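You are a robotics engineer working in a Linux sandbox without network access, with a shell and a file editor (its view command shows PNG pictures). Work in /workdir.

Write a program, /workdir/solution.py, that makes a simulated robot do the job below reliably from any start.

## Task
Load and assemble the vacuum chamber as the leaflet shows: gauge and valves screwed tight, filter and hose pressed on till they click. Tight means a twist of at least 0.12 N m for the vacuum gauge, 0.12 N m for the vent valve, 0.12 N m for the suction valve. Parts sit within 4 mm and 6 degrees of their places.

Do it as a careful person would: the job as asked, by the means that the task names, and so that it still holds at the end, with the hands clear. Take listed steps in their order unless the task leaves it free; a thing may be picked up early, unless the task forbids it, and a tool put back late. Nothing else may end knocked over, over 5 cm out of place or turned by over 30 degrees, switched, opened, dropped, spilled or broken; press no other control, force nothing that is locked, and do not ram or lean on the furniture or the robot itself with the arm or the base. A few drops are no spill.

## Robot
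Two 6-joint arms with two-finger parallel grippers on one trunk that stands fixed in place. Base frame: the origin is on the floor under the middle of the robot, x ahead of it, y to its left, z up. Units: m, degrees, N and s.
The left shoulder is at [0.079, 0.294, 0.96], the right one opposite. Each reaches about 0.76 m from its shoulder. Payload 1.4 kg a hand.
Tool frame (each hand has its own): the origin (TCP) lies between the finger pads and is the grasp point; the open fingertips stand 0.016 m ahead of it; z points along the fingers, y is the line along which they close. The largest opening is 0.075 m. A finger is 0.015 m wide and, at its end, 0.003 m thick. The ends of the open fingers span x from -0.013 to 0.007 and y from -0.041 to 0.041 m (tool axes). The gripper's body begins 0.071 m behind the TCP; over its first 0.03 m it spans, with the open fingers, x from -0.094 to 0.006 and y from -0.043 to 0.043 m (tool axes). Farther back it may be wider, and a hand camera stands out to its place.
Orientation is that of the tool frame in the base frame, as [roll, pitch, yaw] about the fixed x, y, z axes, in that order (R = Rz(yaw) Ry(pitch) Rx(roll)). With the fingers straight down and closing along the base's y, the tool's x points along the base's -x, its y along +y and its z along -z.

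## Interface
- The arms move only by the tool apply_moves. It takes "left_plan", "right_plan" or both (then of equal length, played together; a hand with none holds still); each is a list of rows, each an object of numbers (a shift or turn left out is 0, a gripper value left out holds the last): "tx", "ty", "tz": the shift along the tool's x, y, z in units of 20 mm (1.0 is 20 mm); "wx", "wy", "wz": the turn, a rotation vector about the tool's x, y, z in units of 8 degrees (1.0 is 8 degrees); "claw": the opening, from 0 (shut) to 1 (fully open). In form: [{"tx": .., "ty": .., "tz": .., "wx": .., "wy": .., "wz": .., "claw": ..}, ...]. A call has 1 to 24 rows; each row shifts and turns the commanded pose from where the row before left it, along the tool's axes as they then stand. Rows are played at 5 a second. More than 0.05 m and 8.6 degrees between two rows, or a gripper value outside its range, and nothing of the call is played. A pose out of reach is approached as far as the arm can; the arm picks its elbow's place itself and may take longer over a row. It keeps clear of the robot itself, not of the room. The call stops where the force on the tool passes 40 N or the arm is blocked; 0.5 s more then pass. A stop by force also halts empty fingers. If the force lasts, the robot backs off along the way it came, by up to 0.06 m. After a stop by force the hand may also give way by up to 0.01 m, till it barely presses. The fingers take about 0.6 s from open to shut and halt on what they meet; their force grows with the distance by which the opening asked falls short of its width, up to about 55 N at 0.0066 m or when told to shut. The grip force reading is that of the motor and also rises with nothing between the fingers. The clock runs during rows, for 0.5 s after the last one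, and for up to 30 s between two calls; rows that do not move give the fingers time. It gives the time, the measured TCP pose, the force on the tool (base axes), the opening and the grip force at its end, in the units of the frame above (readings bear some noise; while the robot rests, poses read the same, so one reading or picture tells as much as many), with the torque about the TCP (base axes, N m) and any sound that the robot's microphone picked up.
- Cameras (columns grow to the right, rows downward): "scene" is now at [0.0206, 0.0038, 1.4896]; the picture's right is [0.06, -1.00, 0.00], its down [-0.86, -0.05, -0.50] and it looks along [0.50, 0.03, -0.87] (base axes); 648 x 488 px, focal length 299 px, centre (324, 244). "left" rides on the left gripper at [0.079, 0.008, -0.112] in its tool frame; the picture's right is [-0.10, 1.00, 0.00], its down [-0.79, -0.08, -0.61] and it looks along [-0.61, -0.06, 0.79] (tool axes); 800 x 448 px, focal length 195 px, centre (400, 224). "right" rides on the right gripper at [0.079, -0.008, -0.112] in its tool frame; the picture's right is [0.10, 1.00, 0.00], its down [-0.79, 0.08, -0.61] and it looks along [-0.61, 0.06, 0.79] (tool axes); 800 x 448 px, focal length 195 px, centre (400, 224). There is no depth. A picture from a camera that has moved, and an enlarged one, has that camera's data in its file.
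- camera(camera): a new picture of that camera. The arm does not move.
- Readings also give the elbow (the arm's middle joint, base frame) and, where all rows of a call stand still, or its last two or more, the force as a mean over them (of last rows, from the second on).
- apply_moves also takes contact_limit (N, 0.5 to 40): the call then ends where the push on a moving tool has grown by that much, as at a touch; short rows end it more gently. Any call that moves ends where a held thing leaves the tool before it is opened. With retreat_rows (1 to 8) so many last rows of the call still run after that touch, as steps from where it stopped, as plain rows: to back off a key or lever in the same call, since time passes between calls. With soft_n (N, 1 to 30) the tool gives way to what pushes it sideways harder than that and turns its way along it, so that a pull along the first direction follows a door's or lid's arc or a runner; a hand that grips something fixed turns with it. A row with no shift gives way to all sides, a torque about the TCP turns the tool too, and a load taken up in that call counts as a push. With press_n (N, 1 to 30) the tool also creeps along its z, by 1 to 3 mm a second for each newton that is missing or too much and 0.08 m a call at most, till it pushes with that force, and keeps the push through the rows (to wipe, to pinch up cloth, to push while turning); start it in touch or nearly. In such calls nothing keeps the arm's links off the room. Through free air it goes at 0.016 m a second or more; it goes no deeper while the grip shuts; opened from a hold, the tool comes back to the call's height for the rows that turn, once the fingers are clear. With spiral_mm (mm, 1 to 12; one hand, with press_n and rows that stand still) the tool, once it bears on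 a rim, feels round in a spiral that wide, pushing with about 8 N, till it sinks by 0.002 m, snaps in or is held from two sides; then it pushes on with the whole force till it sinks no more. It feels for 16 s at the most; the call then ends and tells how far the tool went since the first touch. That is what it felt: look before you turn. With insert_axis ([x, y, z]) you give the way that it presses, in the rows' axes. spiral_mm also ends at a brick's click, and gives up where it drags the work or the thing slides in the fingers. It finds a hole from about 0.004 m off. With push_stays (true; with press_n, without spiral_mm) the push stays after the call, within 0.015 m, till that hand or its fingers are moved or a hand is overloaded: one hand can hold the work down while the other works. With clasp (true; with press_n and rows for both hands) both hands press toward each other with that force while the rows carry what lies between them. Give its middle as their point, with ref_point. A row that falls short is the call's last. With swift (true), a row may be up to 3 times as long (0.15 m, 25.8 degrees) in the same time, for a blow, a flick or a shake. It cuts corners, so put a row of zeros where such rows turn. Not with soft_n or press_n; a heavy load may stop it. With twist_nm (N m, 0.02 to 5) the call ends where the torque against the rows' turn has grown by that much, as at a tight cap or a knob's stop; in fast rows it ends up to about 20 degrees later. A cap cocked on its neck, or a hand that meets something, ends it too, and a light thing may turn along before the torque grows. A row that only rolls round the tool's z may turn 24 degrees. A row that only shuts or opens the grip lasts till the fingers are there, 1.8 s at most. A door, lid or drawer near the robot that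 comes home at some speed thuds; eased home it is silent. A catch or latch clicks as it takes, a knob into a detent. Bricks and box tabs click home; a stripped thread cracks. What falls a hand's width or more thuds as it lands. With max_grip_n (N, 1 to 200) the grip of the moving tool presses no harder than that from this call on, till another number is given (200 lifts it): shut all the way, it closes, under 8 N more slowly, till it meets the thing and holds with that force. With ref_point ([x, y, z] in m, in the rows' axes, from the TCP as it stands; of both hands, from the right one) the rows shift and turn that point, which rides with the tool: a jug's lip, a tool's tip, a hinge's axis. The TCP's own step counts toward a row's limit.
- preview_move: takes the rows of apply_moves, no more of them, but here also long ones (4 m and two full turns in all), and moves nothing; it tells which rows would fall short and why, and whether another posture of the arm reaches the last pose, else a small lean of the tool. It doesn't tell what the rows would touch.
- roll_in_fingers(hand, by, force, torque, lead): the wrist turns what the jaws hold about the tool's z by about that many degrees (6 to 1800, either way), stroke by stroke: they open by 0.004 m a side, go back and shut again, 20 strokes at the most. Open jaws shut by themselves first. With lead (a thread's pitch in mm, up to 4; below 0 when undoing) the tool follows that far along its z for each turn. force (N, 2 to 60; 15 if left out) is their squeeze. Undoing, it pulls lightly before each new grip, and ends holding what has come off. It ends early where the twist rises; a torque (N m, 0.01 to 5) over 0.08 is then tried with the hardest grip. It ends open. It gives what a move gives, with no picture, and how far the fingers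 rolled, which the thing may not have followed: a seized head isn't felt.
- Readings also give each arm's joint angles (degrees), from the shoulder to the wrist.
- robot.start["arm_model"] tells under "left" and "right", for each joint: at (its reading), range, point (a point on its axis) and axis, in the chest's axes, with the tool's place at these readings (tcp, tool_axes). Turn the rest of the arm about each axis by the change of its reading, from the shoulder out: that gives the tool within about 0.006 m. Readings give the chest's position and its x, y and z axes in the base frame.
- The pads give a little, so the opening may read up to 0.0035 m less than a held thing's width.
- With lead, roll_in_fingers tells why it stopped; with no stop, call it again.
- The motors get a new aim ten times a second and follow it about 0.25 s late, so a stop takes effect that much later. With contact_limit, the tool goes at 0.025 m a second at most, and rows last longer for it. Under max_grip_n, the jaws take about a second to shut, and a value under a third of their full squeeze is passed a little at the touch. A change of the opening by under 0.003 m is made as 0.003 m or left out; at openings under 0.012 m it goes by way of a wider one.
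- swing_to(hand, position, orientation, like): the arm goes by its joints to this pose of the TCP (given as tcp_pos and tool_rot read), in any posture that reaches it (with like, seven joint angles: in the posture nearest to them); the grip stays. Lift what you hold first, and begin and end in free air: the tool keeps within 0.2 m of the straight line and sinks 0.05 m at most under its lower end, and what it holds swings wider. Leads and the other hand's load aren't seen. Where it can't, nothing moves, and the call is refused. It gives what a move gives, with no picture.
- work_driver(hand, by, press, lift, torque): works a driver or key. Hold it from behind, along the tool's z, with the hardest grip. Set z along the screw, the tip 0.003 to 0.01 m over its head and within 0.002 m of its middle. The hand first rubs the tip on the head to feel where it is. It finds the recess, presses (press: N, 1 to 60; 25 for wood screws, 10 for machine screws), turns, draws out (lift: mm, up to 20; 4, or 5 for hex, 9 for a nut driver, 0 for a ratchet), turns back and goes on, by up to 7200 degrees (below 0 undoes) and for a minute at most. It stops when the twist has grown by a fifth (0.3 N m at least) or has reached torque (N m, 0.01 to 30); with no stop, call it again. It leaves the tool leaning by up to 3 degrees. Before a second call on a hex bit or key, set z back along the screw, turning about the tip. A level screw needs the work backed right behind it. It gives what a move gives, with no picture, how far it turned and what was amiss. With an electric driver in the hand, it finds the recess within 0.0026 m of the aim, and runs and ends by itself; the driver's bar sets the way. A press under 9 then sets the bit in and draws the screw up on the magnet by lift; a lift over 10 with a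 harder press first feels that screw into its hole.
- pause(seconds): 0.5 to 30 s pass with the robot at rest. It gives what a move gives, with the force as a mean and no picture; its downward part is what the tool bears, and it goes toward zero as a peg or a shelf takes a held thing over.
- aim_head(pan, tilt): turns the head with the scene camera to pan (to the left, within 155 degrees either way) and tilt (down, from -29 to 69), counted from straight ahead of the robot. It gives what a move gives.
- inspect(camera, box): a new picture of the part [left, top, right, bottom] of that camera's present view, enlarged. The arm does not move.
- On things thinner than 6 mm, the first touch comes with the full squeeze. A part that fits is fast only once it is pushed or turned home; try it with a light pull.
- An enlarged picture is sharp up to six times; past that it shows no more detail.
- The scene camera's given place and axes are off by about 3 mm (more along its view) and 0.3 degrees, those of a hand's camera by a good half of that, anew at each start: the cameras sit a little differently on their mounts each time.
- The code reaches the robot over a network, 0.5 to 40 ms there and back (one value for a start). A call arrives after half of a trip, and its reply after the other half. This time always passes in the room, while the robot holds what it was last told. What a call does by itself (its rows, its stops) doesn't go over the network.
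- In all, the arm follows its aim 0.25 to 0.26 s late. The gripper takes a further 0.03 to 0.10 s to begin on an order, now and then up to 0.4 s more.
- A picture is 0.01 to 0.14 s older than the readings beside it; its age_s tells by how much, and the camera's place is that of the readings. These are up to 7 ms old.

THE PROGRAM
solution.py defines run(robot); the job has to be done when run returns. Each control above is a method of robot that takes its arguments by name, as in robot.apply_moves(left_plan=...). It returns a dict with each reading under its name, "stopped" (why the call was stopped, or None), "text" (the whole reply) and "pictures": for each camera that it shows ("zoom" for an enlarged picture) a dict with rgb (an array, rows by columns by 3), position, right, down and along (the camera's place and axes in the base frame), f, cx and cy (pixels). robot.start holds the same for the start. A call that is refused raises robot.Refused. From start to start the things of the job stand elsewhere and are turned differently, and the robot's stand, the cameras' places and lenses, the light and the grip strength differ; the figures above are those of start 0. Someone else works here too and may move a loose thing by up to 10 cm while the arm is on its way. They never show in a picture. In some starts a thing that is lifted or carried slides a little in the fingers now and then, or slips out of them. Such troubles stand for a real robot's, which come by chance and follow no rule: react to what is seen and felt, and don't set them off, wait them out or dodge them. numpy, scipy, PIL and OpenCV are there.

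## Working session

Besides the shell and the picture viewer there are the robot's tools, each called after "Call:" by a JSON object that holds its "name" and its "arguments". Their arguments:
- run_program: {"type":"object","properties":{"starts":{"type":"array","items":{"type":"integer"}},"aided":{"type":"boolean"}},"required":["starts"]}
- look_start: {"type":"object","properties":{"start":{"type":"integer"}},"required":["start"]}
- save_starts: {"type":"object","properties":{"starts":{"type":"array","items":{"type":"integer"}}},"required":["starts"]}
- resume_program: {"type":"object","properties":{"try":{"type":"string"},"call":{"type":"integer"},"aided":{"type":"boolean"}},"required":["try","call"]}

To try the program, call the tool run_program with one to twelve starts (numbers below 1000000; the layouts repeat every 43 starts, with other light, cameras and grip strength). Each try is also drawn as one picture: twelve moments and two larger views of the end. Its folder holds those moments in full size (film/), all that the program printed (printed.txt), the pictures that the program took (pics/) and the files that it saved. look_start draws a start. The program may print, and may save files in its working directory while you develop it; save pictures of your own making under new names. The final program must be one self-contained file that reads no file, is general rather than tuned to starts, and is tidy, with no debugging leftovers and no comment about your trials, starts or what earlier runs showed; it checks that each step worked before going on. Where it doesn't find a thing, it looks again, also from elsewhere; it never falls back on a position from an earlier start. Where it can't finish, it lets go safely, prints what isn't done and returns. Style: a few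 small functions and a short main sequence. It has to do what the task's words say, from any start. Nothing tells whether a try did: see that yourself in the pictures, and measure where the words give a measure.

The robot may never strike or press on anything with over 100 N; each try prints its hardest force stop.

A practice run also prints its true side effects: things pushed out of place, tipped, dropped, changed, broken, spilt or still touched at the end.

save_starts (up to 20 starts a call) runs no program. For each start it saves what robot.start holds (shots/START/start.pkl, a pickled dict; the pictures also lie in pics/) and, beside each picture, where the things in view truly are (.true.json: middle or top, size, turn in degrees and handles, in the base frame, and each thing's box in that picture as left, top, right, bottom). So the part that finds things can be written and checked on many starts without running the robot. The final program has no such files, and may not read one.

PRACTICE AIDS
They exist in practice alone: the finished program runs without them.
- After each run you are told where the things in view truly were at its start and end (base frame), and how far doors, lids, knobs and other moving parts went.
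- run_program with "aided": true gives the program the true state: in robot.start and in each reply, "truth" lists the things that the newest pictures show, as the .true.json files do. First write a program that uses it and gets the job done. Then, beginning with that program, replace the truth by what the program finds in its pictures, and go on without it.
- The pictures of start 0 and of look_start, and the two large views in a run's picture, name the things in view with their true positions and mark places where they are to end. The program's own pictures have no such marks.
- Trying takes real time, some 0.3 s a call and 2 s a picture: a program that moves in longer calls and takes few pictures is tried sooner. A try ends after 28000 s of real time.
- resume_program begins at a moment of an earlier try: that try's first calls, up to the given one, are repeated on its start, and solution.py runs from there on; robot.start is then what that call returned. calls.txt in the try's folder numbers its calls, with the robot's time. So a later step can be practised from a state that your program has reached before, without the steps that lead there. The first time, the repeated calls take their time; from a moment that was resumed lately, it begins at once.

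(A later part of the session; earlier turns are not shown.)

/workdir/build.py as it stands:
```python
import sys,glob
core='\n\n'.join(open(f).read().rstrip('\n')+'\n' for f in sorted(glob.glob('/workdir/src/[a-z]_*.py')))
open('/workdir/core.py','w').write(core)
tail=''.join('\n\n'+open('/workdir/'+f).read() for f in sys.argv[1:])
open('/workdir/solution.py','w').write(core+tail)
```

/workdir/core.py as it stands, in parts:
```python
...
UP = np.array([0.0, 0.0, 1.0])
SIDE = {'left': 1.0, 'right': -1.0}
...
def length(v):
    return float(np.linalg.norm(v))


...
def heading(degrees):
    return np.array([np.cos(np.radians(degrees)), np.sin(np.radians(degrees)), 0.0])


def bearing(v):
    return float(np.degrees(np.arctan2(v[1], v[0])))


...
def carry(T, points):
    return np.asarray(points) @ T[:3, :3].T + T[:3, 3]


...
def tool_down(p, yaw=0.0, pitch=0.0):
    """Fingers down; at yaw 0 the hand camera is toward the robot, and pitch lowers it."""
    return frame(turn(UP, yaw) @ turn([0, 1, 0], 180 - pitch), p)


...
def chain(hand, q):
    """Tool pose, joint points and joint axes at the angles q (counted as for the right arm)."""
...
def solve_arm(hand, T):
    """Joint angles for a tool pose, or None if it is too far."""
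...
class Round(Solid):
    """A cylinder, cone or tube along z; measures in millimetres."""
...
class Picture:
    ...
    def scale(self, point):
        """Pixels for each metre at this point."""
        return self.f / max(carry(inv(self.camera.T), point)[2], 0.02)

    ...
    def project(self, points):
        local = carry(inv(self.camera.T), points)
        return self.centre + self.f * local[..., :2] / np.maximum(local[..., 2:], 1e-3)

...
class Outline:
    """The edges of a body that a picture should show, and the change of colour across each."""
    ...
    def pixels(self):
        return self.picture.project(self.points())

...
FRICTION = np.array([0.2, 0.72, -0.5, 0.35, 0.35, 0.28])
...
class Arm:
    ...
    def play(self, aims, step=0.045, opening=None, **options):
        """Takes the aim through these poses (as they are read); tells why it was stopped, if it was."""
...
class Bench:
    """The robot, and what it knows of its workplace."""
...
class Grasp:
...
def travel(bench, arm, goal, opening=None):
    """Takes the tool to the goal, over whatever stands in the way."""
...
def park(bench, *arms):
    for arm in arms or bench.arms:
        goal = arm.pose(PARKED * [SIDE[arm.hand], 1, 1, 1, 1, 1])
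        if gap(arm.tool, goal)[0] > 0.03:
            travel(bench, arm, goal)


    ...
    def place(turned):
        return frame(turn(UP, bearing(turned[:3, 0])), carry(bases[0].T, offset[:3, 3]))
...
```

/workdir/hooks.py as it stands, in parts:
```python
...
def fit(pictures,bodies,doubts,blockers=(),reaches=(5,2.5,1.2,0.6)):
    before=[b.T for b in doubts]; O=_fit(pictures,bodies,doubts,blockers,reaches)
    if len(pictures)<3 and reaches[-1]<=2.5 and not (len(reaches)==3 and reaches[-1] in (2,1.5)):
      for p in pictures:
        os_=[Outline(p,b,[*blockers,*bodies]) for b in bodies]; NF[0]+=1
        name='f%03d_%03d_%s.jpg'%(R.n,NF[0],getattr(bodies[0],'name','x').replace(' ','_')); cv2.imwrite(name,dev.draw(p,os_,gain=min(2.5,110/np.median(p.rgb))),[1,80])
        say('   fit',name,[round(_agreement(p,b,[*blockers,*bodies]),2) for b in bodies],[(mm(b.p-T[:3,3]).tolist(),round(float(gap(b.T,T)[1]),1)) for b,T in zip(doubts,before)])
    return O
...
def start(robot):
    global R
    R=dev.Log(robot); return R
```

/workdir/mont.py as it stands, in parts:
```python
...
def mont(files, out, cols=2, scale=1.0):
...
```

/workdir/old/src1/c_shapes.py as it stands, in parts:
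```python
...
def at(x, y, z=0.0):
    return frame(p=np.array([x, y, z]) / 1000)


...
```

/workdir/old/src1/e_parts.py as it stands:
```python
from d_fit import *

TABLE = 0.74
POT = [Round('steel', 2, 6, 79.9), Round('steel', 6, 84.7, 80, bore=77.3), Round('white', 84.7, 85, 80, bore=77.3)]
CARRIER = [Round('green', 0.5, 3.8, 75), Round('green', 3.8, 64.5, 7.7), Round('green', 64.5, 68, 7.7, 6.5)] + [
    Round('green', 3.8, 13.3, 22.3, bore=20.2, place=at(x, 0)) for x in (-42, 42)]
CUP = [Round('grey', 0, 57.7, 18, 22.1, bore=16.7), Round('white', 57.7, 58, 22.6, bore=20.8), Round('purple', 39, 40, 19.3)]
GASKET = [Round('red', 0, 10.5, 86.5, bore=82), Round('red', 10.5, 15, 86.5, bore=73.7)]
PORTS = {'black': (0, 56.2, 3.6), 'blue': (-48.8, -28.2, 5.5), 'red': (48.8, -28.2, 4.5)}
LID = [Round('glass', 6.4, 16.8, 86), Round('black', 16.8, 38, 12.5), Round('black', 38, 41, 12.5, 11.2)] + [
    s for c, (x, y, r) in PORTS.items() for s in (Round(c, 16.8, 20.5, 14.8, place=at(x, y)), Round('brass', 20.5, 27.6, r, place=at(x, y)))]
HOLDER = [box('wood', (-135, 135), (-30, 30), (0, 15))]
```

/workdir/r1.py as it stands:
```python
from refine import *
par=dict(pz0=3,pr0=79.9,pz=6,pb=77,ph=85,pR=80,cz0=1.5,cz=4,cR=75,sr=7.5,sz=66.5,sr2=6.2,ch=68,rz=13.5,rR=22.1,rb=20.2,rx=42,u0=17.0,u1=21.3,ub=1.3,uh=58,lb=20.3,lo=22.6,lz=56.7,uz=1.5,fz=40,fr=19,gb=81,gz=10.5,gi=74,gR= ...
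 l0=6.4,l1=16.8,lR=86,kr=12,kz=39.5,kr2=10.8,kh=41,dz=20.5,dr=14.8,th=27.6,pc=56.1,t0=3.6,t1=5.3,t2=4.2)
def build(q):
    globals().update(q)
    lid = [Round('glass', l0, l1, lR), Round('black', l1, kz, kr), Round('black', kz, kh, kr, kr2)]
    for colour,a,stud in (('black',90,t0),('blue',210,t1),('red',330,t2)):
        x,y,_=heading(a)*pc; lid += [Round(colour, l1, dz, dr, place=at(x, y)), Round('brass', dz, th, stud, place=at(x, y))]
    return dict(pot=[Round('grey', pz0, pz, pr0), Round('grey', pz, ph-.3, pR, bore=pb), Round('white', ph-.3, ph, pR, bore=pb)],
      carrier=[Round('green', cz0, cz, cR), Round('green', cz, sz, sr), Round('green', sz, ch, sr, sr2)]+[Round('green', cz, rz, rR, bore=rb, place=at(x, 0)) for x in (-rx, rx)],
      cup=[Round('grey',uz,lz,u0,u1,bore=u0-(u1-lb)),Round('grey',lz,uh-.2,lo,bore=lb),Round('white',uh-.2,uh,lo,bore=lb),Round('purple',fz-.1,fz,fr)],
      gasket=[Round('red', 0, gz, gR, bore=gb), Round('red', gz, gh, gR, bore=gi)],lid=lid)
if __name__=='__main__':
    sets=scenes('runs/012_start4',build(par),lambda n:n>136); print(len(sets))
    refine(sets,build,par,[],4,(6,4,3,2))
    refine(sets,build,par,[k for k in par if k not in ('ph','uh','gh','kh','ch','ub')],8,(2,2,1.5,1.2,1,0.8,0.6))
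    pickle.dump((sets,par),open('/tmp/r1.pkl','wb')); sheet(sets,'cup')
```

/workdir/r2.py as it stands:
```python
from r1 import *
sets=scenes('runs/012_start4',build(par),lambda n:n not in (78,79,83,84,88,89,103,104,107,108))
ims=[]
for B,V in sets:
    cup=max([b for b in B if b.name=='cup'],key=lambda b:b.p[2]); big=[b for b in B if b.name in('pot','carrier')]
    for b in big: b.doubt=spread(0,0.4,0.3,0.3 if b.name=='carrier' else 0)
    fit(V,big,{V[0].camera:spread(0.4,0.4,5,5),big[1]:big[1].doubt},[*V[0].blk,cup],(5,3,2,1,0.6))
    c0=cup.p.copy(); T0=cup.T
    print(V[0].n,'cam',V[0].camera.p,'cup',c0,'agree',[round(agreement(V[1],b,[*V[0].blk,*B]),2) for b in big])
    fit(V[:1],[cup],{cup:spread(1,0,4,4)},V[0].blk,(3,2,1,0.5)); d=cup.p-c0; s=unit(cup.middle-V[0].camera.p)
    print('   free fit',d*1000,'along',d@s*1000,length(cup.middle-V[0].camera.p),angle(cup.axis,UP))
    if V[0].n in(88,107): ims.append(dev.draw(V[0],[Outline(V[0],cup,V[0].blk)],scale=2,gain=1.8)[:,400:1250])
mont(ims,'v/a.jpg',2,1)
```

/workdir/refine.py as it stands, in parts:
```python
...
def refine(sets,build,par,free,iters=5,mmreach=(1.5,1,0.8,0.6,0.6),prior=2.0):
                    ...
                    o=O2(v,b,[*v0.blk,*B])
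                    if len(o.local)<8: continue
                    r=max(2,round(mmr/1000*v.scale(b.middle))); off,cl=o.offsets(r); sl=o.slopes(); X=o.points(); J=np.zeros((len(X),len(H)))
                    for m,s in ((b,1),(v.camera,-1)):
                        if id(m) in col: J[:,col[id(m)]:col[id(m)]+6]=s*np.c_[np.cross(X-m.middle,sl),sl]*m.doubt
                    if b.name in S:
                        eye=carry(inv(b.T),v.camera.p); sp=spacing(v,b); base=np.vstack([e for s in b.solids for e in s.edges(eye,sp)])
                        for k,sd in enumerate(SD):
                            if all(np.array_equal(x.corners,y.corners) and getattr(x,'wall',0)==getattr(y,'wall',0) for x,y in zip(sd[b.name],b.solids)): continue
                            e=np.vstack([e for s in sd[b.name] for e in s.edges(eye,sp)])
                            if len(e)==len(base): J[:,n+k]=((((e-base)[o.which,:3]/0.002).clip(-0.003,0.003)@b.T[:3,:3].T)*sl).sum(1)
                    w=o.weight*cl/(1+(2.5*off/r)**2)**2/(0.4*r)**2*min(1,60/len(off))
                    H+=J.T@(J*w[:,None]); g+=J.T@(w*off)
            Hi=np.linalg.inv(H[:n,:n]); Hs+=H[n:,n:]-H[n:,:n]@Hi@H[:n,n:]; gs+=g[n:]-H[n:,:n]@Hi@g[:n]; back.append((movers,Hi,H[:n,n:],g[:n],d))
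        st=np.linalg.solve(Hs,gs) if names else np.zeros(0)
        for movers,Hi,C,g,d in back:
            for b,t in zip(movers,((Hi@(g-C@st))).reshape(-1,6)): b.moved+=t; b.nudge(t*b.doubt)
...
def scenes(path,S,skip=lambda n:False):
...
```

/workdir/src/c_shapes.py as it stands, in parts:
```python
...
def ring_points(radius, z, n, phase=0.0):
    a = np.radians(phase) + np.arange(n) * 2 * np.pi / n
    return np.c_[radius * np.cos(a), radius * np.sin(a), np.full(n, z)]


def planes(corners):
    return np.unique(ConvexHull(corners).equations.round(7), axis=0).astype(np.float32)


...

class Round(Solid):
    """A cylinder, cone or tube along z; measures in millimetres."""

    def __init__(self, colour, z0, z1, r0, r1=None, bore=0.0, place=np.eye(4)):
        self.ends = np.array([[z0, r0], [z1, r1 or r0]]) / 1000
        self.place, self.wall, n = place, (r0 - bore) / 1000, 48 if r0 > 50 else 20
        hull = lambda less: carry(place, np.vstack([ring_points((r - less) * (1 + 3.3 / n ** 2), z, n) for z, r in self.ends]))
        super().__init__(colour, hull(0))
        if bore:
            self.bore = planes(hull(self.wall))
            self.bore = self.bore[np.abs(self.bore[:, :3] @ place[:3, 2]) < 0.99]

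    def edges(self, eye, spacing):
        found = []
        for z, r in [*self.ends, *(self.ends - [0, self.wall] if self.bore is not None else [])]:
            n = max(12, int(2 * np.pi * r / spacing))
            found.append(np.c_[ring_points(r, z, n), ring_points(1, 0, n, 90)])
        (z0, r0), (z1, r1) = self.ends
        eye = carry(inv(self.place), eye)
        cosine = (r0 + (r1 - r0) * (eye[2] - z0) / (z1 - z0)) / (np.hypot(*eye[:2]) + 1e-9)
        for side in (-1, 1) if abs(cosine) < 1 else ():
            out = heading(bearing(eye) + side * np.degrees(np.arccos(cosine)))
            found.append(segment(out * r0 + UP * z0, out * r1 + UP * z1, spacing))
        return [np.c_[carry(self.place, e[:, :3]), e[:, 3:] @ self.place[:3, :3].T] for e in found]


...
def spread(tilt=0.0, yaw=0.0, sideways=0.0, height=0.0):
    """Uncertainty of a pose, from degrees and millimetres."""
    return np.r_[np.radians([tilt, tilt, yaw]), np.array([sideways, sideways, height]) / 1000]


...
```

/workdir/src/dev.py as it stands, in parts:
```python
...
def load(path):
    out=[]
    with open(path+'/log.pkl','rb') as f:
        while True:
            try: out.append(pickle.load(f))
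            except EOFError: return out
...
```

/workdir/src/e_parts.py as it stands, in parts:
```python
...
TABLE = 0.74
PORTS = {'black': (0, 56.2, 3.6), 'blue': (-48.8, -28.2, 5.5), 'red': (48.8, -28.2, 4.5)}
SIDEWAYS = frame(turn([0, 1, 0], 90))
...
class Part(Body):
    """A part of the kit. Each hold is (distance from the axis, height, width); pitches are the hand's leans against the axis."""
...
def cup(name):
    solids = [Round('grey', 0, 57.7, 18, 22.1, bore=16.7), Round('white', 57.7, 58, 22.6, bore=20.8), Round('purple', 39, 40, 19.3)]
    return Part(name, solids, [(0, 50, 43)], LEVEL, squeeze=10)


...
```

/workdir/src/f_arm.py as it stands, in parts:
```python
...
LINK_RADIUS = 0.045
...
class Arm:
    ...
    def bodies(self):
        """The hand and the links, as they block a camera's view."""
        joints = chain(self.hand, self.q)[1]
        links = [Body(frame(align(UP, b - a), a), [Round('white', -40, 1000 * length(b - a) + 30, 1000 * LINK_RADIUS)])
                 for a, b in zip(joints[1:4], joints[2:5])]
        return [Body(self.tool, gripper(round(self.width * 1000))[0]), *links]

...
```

View /workdir/v/a.jpg

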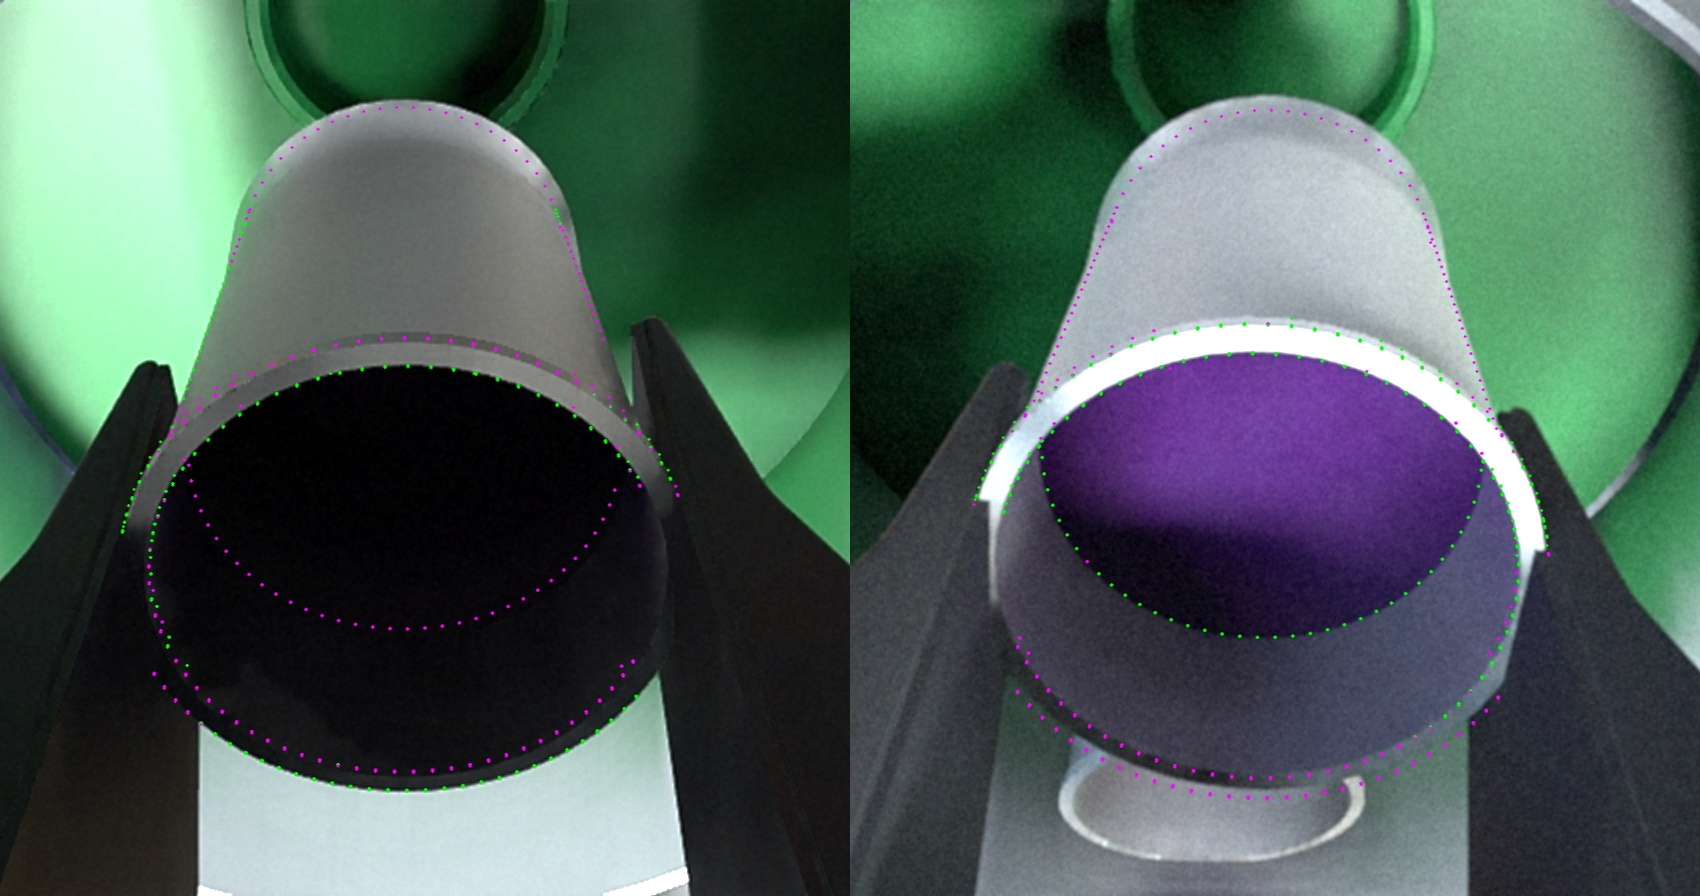

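```bash
cd /workdir && python - <<'EOF'
s=open('r1.py').read()
s=s.replace("u0=17.0,u1=21.3,ub=1.3,uh=58,lb=20.3,lo=22.6,lz=56.7,uz=1.5,fz=40,fr=19","u0=18.6,u1=22,ub=1.3,uh=58,lb=20.9,lo=23.3,lz=57,uz=0.5,fz=40.5,fr=19.7,uf=18.8,ufz=6")
s=s.replace("cup=[Round('grey',uz,lz,u0,u1,bore=u0-(u1-lb)),","cup=[Round('grey',uz,ufz,uf),Round('grey',ufz,lz,u0,u1,bore=u0-1.0),")
s=s.replace("('ph','uh','gh','kh','ch','ub')","('ph','uh','gh','kh','ch','ub','ufz','lz','pz','pz0','cz0','kz','kr2')")
s=s.replace("sets=scenes('runs/012_start4',build(par),lambda n:n>136)","sets=scenes('runs/012_start4',build(par),lambda n:n>136 or 94<n<100)")
open('r1.py','w').write(s)
EOF
time python r1.py; sed -i 's/^sets=/par=pickle.load(open("\/tmp\/r1.pkl","rb"))[1]\nsets=/' r2.py; python r2.py
```

```text
28
pr0=79.61(0.08) pb=76.61(0.04) pR=79.76(0.03) cz=3.90(0.21) cR=75.05(0.09) sr=7.85(0.06) sz=65.83(0.21) sr2=5.98(0.15) rz=12.99(0.23) rR=21.94(0.06) rb=20.17(0.05) rx=42.16(0.08) u0=18.10(0.10) u1=22.31(0.06) lb=20.88(0.02) lo=23.24(0.02) uz=1.44(0.27) fz=40.41(0.19) fr=19.75(0.11) uf=18.80(0.07) gb=81.92(0.14) gz=10.42(0.12) gi=74.40(0.09) gR=86.77(0.09) l0=6.27(0.23) l1=17.67(0.16) lR=85.09(0.10) kr=11.95(0.09) dz=20.92(0.16) dr=14.75(0.05) th=27.45(0.20) pc=55.96(0.09) t0=3.68(0.24) t1=5.12(0.08) t2=3.90(0.15)
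78 cam [0.392  0.1953 1.0206] cup [0.385 0.112 0.856] agree [0.57, 0.58]
   free fit [ 0.2669 -0.999  -0.0362] along 0.5473151449261007 0.15920273284457448 0.6677432383775981
83 cam [0.3905 0.1899 0.9933] cup [0.382 0.109 0.828] agree [0.54, 0.56]
   free fit [ 0.2608 -0.4134 -0.5847] along 0.6994676493134584 0.15901215951141504 0.8334517898700652
88 cam [0.39   0.1876 0.9966] cup [0.383 0.106 0.831] agree [0.54, 0.58]
   free fit [-0.002  -0.0779 -0.2835] along 0.282764518902414 0.15910758915332276 0.8547512879627717
103 cam [ 0.3889 -0.0527  1.0275] cup [0.38  0.027 0.861] agree [0.33, 0.48]
   free fit [ 1.1786  1.0167 -0.0335] along 0.4885122733266726 0.1590822257559059 0.2884992037491319
107 cam [ 0.3885 -0.0518  0.998 ] cup [0.382 0.028 0.83 ] agree [0.38, 0.57]
   free fit [ 0.8396 -0.1995  0.7062] along -0.7411385126239378 0.1591426964238507 0.6444451522424461
real	0m36.170s
user	1m3.400s
sys	0m0.704s
```

```bash
cd /workdir && cat > r3.py <<'EOF'
from r1 import *
sets,par=pickle.load(open('/tmp/r1.pkl','rb'))
def crop(n,name,local,size=400,mm_=14):
    for B,V in sets:
        for v in V:
            if v.n==n:
                b=[b for b in B if b.name==name][0]; out=[]
                for az,r,z in local:
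                    toward=bearing(v.camera.p-b.p); p=b.p+heading(toward+az)*r/1000+UP*z/1000
                    u=v.project(p); k=v.scale(p)*mm_/1000; M=np.array([[2*k/size,0,u[0]-k],[0,2*k/size,u[1]-k]])
                    im=cv2.convertScaleAbs(cv2.warpAffine(v.rgb[:,:,::-1].copy(),M,(size,size),flags=cv2.WARP_INVERSE_MAP|cv2.INTER_CUBIC),alpha=min(2.5,110/np.median(v.rgb)))
                    for q in (Outline(v,b,[*v.blk,*B]).pixels()-(u-k))*size/2/k: cv2.circle(im,(int(q[0]),int(q[1])),2,(255,0,255),-1)
                    out.append(im)
                return out
    print('no',n); return []
print([[ (v.n,round(v.f)) for v in V] for B,V in sets])
ims=crop(88,'pot',[(60,78,85),(90,78,85),(-90,78,85),(-120,78,85)])+crop(89,'pot',[(0,78,85),(0,80,0),(180,78,85),(50,80,0)])+crop(134,'gasket',[(60,80,10),(120,80,10),(180,80,10),(-120,80,10)],mm_=20)
mont(ims,'v/a.jpg',4,1)
EOF
python r3.py
```

```text
[[(20, 195)], [(22, 195)], [(24, 195)], [(26, 195)], [(29, 195)], [(31, 195)], [(33, 195)], [(35, 195)], [(39, 439)], [(41, 438)], [(43, 438)], [(49, 438), (50, 462)], [(54, 448), (55, 438)], [(59, 448), (60, 433)], [(67, 803)], [(69, 788)], [(71, 782)], [(78, 850), (79, 523)], [(83, 834), (84, 476)], [(88, 834), (89, 476)], [(103, 867), (104, 524)], [(107, 842), (108, 479)], [(115, 319)], [(117, 309)], [(119, 310)], [(125, 359), (126, 366)], [(129, 367), (130, 353)], [(134, 369), (135, 350)]]
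```

View /workdir/v/a.jpg

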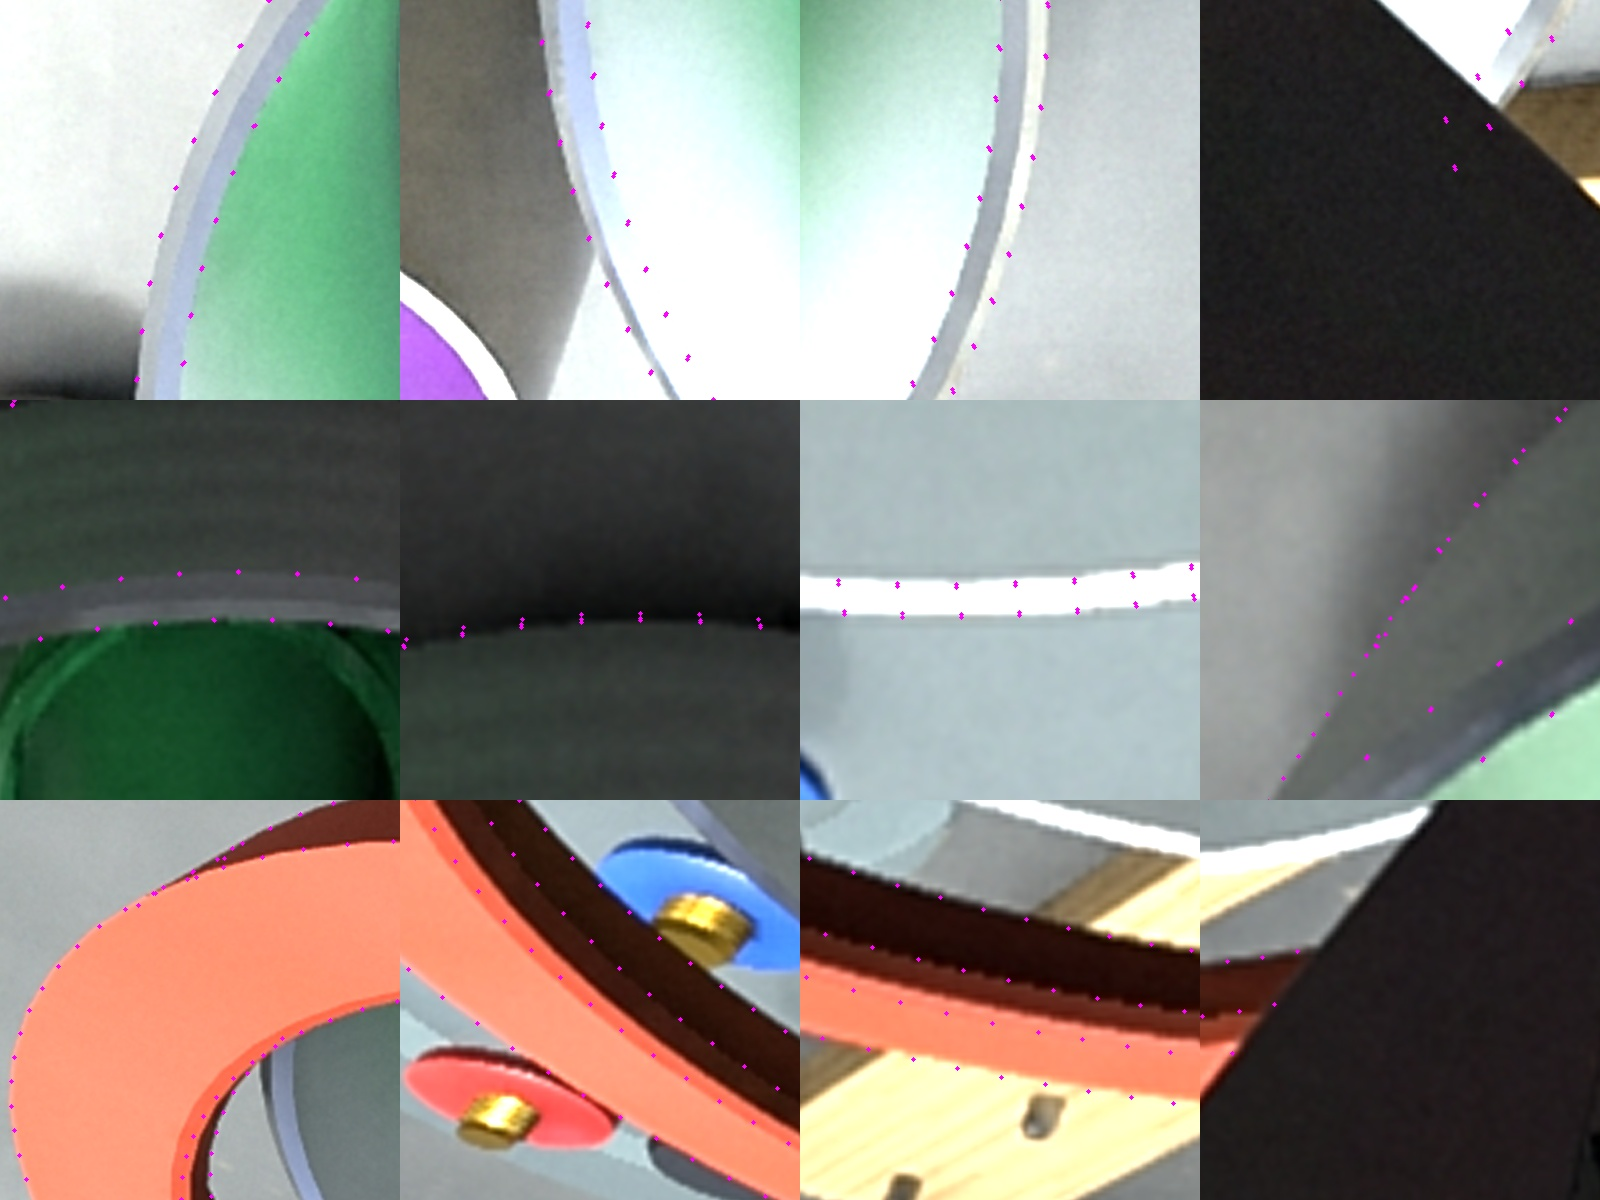

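```bash
cd /workdir && python - <<'EOF'
s=open('src/c_shapes.py').read()
a=s.index('class Round(Solid):'); b=s.index("        (z0, r0), (z1, r1) = self.ends")
s=s[:a]+'''class Round(Solid):
    """A cylinder, cone or tube along z. Heights, radii and bores are in millimetres, each one number or one for each end."""

    def __init__(self, colour, z, radius, bore=None, place=np.eye(4)):
        self.place, n = place, 48 if np.max(radius) > 50 else 20
        self.ends, *inner = [np.c_[z, np.broadcast_to(r, 2)] / 1000 for r in (radius, bore) if r is not None]
        self.rings = np.vstack([self.ends, *inner])
        hull = lambda ends: carry(place, np.vstack([ring_points(r * (1 + 3.3 / n ** 2), h, n) for h, r in ends]))
        super().__init__(colour, hull(self.ends))
        if inner:
            self.bore = planes(hull(inner[0]))
            self.bore = self.bore[np.abs(self.bore[:, :3] @ place[:3, 2]) < 0.99]

    def edges(self, eye, spacing):
        found = []
        for z, r in self.rings:
            n = max(12, int(2 * np.pi * r / spacing))
            found.append(np.c_[ring_points(r, z, n), ring_points(1, 0, n, 90)])
'''+s[b:]
open('src/c_shapes.py','w').write(s)
import re
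for f in ('src/e_parts.py','src/f_arm.py'):
    s=open(f).read()
    def conv(m):
        a=[x.strip() for x in m.group(2).split(',')]; kw=[x for x in a if '=' in x]; pos=[x for x in a if '=' not in x]
        r=pos[2] if len(pos)==3 else f'({pos[2]}, {pos[3]})'
        return f"Round({m.group(1)}, ({pos[0]}, {pos[1]}), {r}"+''.join(', '+k for k in kw)
    s=s.replace("Round('white', -40, 1000 * length(b - a) + 30, 1000 * LINK_RADIUS)","RoundX('white', (-40, 1000 * length(b - a) + 30), 1000 * LINK_RADIUS)")
    s=re.sub(r"Round\(('\w+'|colour), ((?:[-\d.]+|stud)(?:, (?:[-\d.]+|stud|bore=[\d.]+))+)",conv,s).replace('RoundX','Round')
    open(f,'w').write(s)
s=open('refine.py').read().replace("np.array_equal(x.corners,y.corners) and getattr(x,'wall',0)==getattr(y,'wall',0)","np.array_equal(x.corners,y.corners) and np.array_equal(getattr(x,'rings',0),getattr(y,'rings',0))")
open('refine.py','w').write(s)
EOF
grep -n Round src/e_parts.py src/f_arm.py | cut -c1-220; python build.py hooks.py x1.py
cat > r1.py <<'EOF'
from refine import *
par=dict(pz0=4,pb=76.8,ph=85,pR=80,pt=78.8,pz=83.8,cz0=1.5,cz=4,cR=75,sr=7.8,sz=66,sr2=6.0,ch=68,rz=13.2,rR=22,rb=20.2,rx=42,u0=18.1,u1=22.3,uh=58,lb=20.9,lo=23.25,lz=57,uz=1.4,fz=40.4,fr=19.75,uf=18.8,ufz=6,gb=82,gz=10.4,gi=73.6,gi2=74.8,gz2=13.8,gR=86.7,gh=15,
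 l0=6.3,l1=17.3,lR=85.5,kr=12,kz=39.5,kr2=10.8,kh=41,dz=20.9,dr=14.75,th=27.5,pc=56,t0=3.6,t1=5.1,t2=4)
RIM='grey'
def build(q):
    globals().update(q)
    lid = [Round('glass', (l0, l1), lR), Round('black', (l1, kz), kr), Round('black', (kz, kh), (kr, kr2))]
    for colour,a,stud in (('black',90,t0),('blue',210,t1),('red',330,t2)):
        x,y,_=heading(a)*pc; lid += [Round(colour, (l1, dz), dr, place=at(x, y)), Round('brass', (dz, th), stud, place=at(x, y))]
    return dict(pot=[Round('grey', (pz0, 6), pR), Round('grey', (6, pz), pR, pb), Round(RIM, (pz, ph), (pR,pt), pb)],
      carrier=[Round('green', (cz0, cz), cR), Round('green', (cz, sz), sr), Round('green', (sz, ch), (sr, sr2))]+[Round('green', (cz, rz), rR, rb, at(x, 0)) for x in (-rx, rx)],
      cup=[Round('grey',(uz,ufz),uf),Round('grey',(ufz,lz),(u0,u1),(u0-1.3,lb)),Round('grey',(lz,uh-.2),lo,lb),Round('white',(uh-.2,uh),lo,lb),Round('purple',(fz-.1,fz),fr)],
      gasket=[Round('red', (0, gz), gR, gb), Round('red', (gz, gz2), gR, gi), Round('red', (gz2, gh), gR, (gi,gi2))],lid=lid)
if __name__=='__main__':
    sets=scenes('runs/012_start4',build(par),lambda n:n>136 or 94<n<100); print(len(sets))
    refine(sets,build,par,[],4,(6,4,3,2))
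    refine(sets,build,par,[k for k in par if k not in ('ph','uh','gh','kh','ch','ufz','lz','cz0','kz','kr2')],6,(1.5,1.2,1,0.8,0.6))
    pickle.dump((sets,par),open('/tmp/r1.pkl','wb'))
EOF
python r1.py; python - <<'EOF'
s=open('/workdir/r3.py').read()
s=s[:s.index('print([[')]+'''
sets+=scenes('runs/012_start4',build(par),lambda n:n not in (142,))
B,V=sets[-1]; fit(V,[b for b in B if b.name=='lid'],{V[0].camera:spread(1,1,5,5)},V[0].blk,(6,3,1.5,.8))
ims=crop(142,'lid',[(0,80,10),(70,80,10),(-70,80,10),(160,80,10)],mm_=20)+crop(142,'lid',[(0,0,30),(60,56,20),(-60,56,20)],mm_=22)+crop(43,'carrier',[(0,0,62),(0,75,2),(80,70,2),(50,42,8),(-130,42,8)],mm_=18)
mont(ims,'v/a.jpg',4,1)
'''
open('/workdir/r3.py','w').write(s)
EOF
python r3.py
```

```text
src/e_parts.py:25:    solids = [hexagon('brass', 0, 10.5, 20), Round(colour, (11, 15.3), 10.3), hexagon('brass', 15.8, 41.3, 21.1, 30),
src/e_parts.py:26:              Round('grey', (41.3, 53.8), 3.6), Round(colour, (13, 39), 2, place=at(12.3, 0))]
src/e_parts.py:31:    solids = [Round('grey', (0, 57.7), (18, 22.1), bore=16.7), Round('white', (57.7, 58), 22.6, bore=20.8), Round('purple', (39, 40), 19.3)]
src/e_parts.py:36:    pot = [Round('grey', (2, 6), 79.9), Round('grey', (6, 84.7), 80, bore=77.3), Round('white', (84.7, 85), 80, bore=77.3)]
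src/e_parts.py:37:    carrier = [Round('green', (0.5, 3.8), 75), Round('green', (3.8, 64.5), 7.7), Round('green', (64.5, 68), (7.7, 6.5))]
src/e_parts.py:38:    carrier += [Round('green', (3.8, 13.3), 22.3, bore=20.2, place=at(x, 0)) for x in (-42, 42)]
src/e_parts.py:39:    gasket = [Round('red', (0, 10.5), 86.5, bore=82), Round('red', (10.5, 15), 86.5, bore=73.7)]
src/e_parts.py:40:    lid = [Round('glass', (6.4, 16.8), 86), Round('black', (16.8, 38), 12.5), Round('black', (38, 41), (12.5, 11.2))]
src/e_parts.py:42:        lid += [Round(colour, (16.8, 20.5), 14.8, place=at(x, y)), Round('brass', (20.5, 27.6), stud, place=at(x, y))]
src/e_parts.py:43:    gauge = [hexagon('brass', 0, 13, 20.2), Round('brass', (13, 30), 6), Round('black', (30, 46.1), 24),
src/e_parts.py:44:             Round('black', (46.1, 47.7), (24, 22.4)), Round('white', (47.7, 48), 22.3)]
src/e_parts.py:45:    air_filter = [Round('black', (0, 13), 8.8, bore=3.8), Round('tan', (13, 29.5), 8.8), Round('tan', (29.5, 34), (8.8, 6))]
src/e_parts.py:46:    coupler = [Round('grey', (0, 13.5), 10.9, bore=4.4), Round('blue', (13.5, 30), 10.9), Round('blue', (30, 33), (10.9, 9)),
src/e_parts.py:47:               Round('brass', (10, 16), 3.8, place=at(0, 0, 22.2) @ SIDEWAYS)]
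src/e_parts.py:57:                 spare=Round('blue', (10, 45), 4.5, place=at(0, 0, 22.2) @ SIDEWAYS)),
src/f_arm.py:70:        links = [Body(frame(align(UP, b - a), a), [Round('white', (-40, 1000 * length(b - a) + 30), 1000 * LINK_RADIUS)])
28
pz0=5.88(0.17) pb=76.86(0.06) pR=79.97(0.06) pt=78.38(0.07) pz=83.80(0.09) cz=3.50(0.20) cR=75.19(0.09) sr=7.68(0.06) sz=65.54(0.25) sr2=6.03(0.14) rz=12.74(0.23) rR=22.02(0.06) rb=20.23(0.06) rx=42.21(0.08) u0=18.27(0.12) u1=21.95(0.14) lb=20.86(0.02) lo=23.24(0.02) uz=1.39(0.30) fz=40.37(0.21) fr=19.69(0.13) uf=18.82(0.08) gb=81.98(0.17) gz=10.45(0.16) gi=74.04(0.10) gi2=74.51(0.10) gz2=14.29(0.10) gR=86.62(0.09) l0=6.00(0.23) l1=17.40(0.16) lR=85.09(0.10) kr=11.93(0.09) dz=20.70(0.16) dr=14.74(0.05) th=27.20(0.21) pc=55.97(0.09) t0=3.69(0.24) t1=5.11(0.08) t2=3.93(0.15)
```

View /workdir/v/a.jpg

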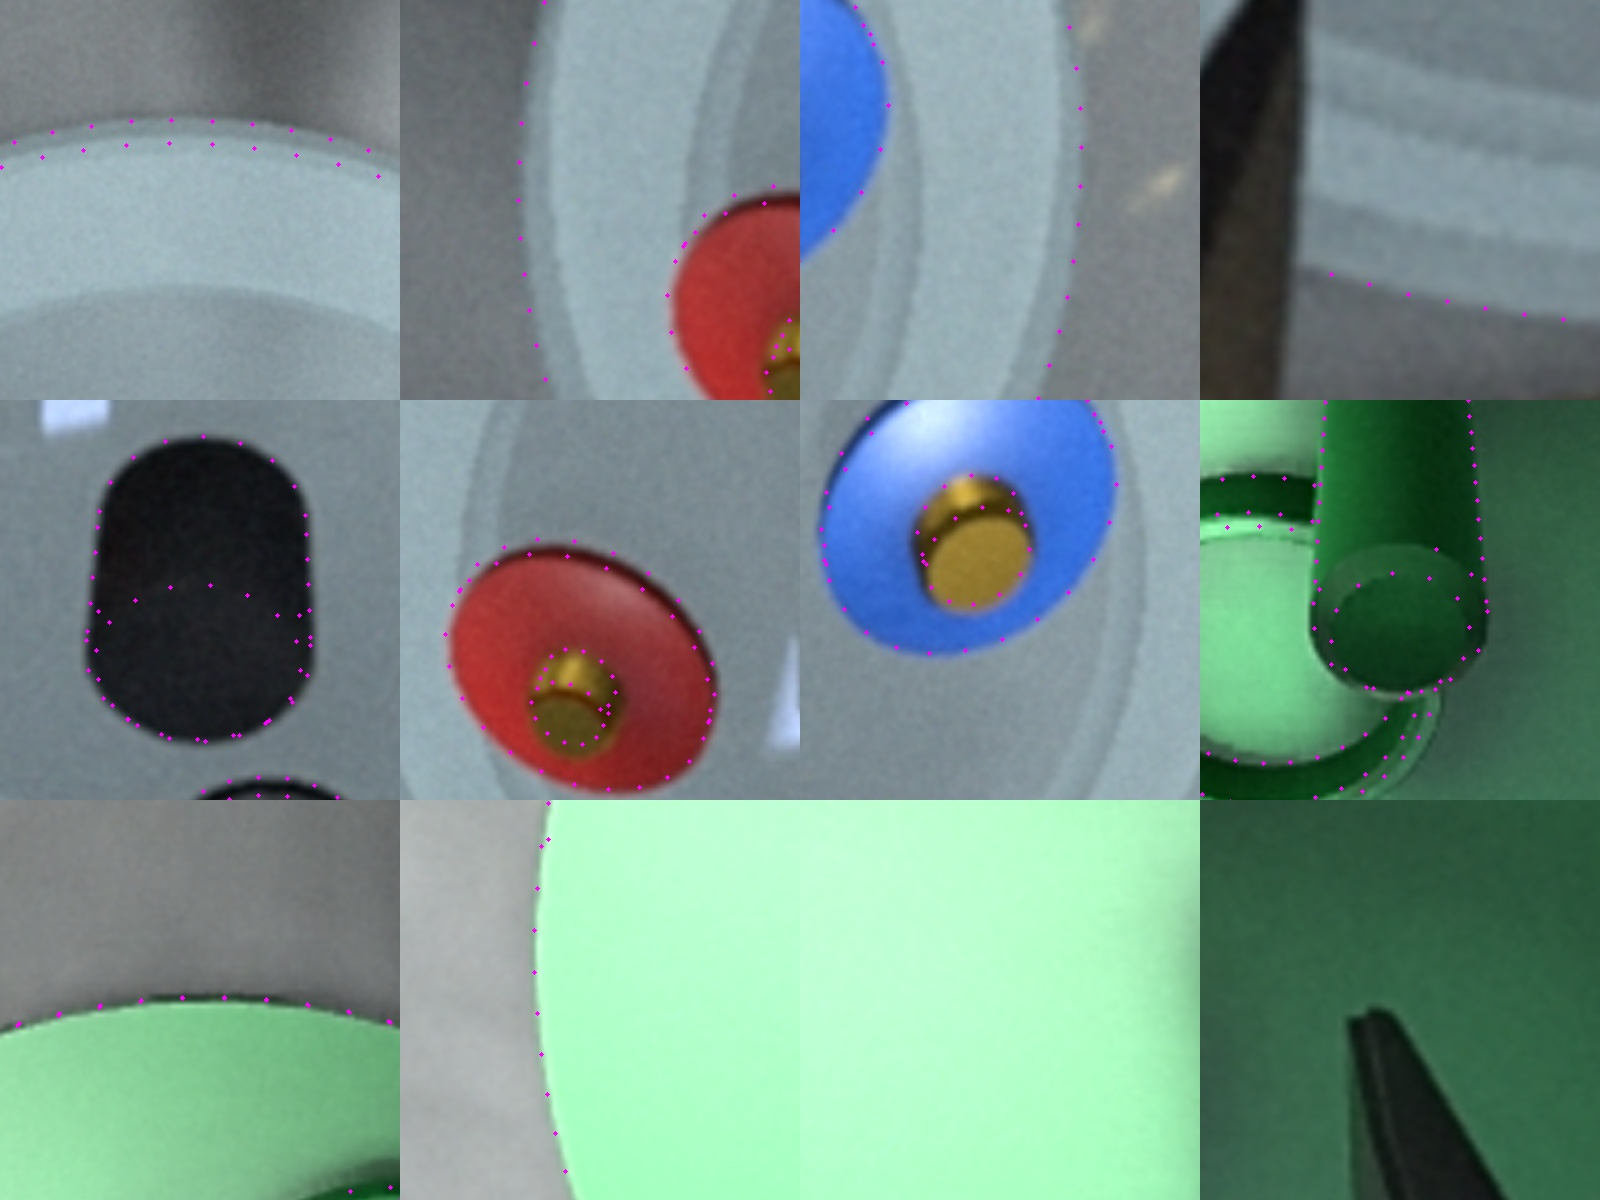

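```bash
cd /workdir && python - <<'EOF'
s=open('src/e_parts.py').read()
a=s.index("    solids = [Round('grey', (0, 57.7)"); b=s.index("    return Part(name, solids, [(0, 50, 43)]")
s=s[:a]+"""    solids = [Round('grey', (1.4, 6), 18.8), Round('grey', (6, 57), (18.3, 22), (17, 20.9)), Round('grey', (57, 57.8), 23.25, 20.9),
              Round('white', (57.8, 58), 23.25, 20.9), Round('purple', (40.3, 40.4), 19.7)]
"""+s[b:]
a=s.index("    pot = [Round("); b=s.index("    gauge = [hexagon")
s=s[:a]+"""    pot = [Round('grey', (5.5, 6), 80), Round('grey', (6, 83.8), 80, 76.9), Round('grey', (83.8, 85), (80, 78.5), 76.9)]
    carrier = [Round('green', (1.5, 3.8), 75.1), Round('green', (3.8, 65.8), 7.7), Round('green', (65.8, 68), (7.7, 6))]
    carrier += [Round('green', (3.8, 13), 22, 20.2, at(x, 0)) for x in (-42.1, 42.1)]
    gasket = [Round('red', (0, 10.5), 86.6, 82), Round('red', (10.5, 14), 86.6, 73.9), Round('red', (14, 15), 86.6, (73.9, 74.7))]
    lid = [Round('glass', (6, 17), (85.8, 85.3)), Round('black', (17, 39.5), 12), Round('black', (39.5, 41), (12, 10.8))]
    for colour, (x, y, stud) in PORTS.items():
        lid += [Round(colour, (17, 20.7), 14.8, place=at(x, y)), Round('brass', (20.7, 27.8), stud, place=at(x, y))]
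"""+s[b:]
s=s.replace("'black': (0, 56.2, 3.6), 'blue': (-48.8, -28.2, 5.5), 'red': (48.8, -28.2, 4.5)","'black': (0, 56, 3.6), 'blue': (-48.5, -28, 5.3), 'red': (48.5, -28, 4.3)")
open('src/e_parts.py','w').write(s)
EOF
cat > x2.py <<'EOF'
def run(robot):
    bench=Bench(start(robot)); park(bench)
    for arm in bench.arms:
        goal=tool_down([0.38,0.11*SIDE[arm.hand],0.92],-90*SIDE[arm.hand]); travel(bench,arm,goal); q=solve_arm(arm.hand,arm.aim)
        for k in [*range(1,9),*range(7,-9,-1),*range(-7,5)]:
            arm.play([chain(arm.hand,q+0.2*k*np.sign(FRICTION))[0]])
        for rep in range(3):
          for amp in (2.2,4):
            for hold in (1,2):
                wig=np.r_[np.repeat(np.linspace(amp,0.3,10)*(-1)**np.arange(10),hold),0]*(-1)**rep
                arm.play([chain(arm.hand,q+k*FRICTION)[0] for k in wig])
        park(bench,arm)
EOF
python build.py hooks.py x2.py
```

```text
(no output)
```

Call:
{"name": "run_program", "arguments": {"starts": [4], "aided": true}}

```text
start 4: the program ran to its end; ended at 165 s after 102 calls; force stops 0; side effects: none; picture: runs/013_start4/film.png
truly, at the start (base frame, m): chamber pot middle [0.382, 0.069, 0.782], turned -90.0 degrees; cup carrier middle [0.328, 0.263, 0.774], turned -79.0 degrees; silicone cup middle [0.277, 0.427, 0.769], turned -133.0 degrees; silicone cup middle [0.254, 0.037, 0.769], turned 107.0 degrees; rim gasket middle [0.524, 0.311, 0.747], turned -89.0 degrees; chamber lid middle [0.362, -0.164, 0.76], turned -93.0 degrees; vacuum gauge middle [0.56, -0.333, 0.764], turned 44.0 degrees; vent valve middle [0.586, -0.044, 0.75], turned -18.0 degrees; suction valve middle [0.598, -0.14, 0.75], turned 50.0 degrees; air filter middle [0.584, -0.205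, 0.749], turned 95.0 degrees; hose coupler middle [0.405, 0.435, 0.763], turned -90.0 degrees; fittings holder middle [0.507, -0.174, 0.752], turned -88.0 degrees; vacuum hose middle [0.649, 0.395, 0.754]
truly, at the end (base frame, m): chamber pot middle [0.382, 0.069, 0.782], turned -90.0 degrees; cup carrier middle [0.328, 0.263, 0.774], turned -79.0 degrees; silicone cup middle [0.277, 0.427, 0.769], turned -133.0 degrees; silicone cup middle [0.254, 0.037, 0.769], turned 107.0 degrees; rim gasket middle [0.524, 0.311, 0.747], turned -89.0 degrees; chamber lid middle [0.362, -0.164, 0.76], turned -93.0 degrees; vacuum gauge middle [0.56, -0.333, 0.764], turned 44.0 degrees; vent valve middle [0.586, -0.044, 0.75], turned -18.0 degrees; suction valve middle [0.598, -0.14, 0.75], turned 50.0 degrees; air filter middle [0.584, -0.205, 0.749], turned 95.0 degrees; hose coupler middle [0.405, 0.435, 0.763], turned -90.0 degrees; glue bottle middle [-0.05, -0.87, 0.987], turned -80.0 degrees
```

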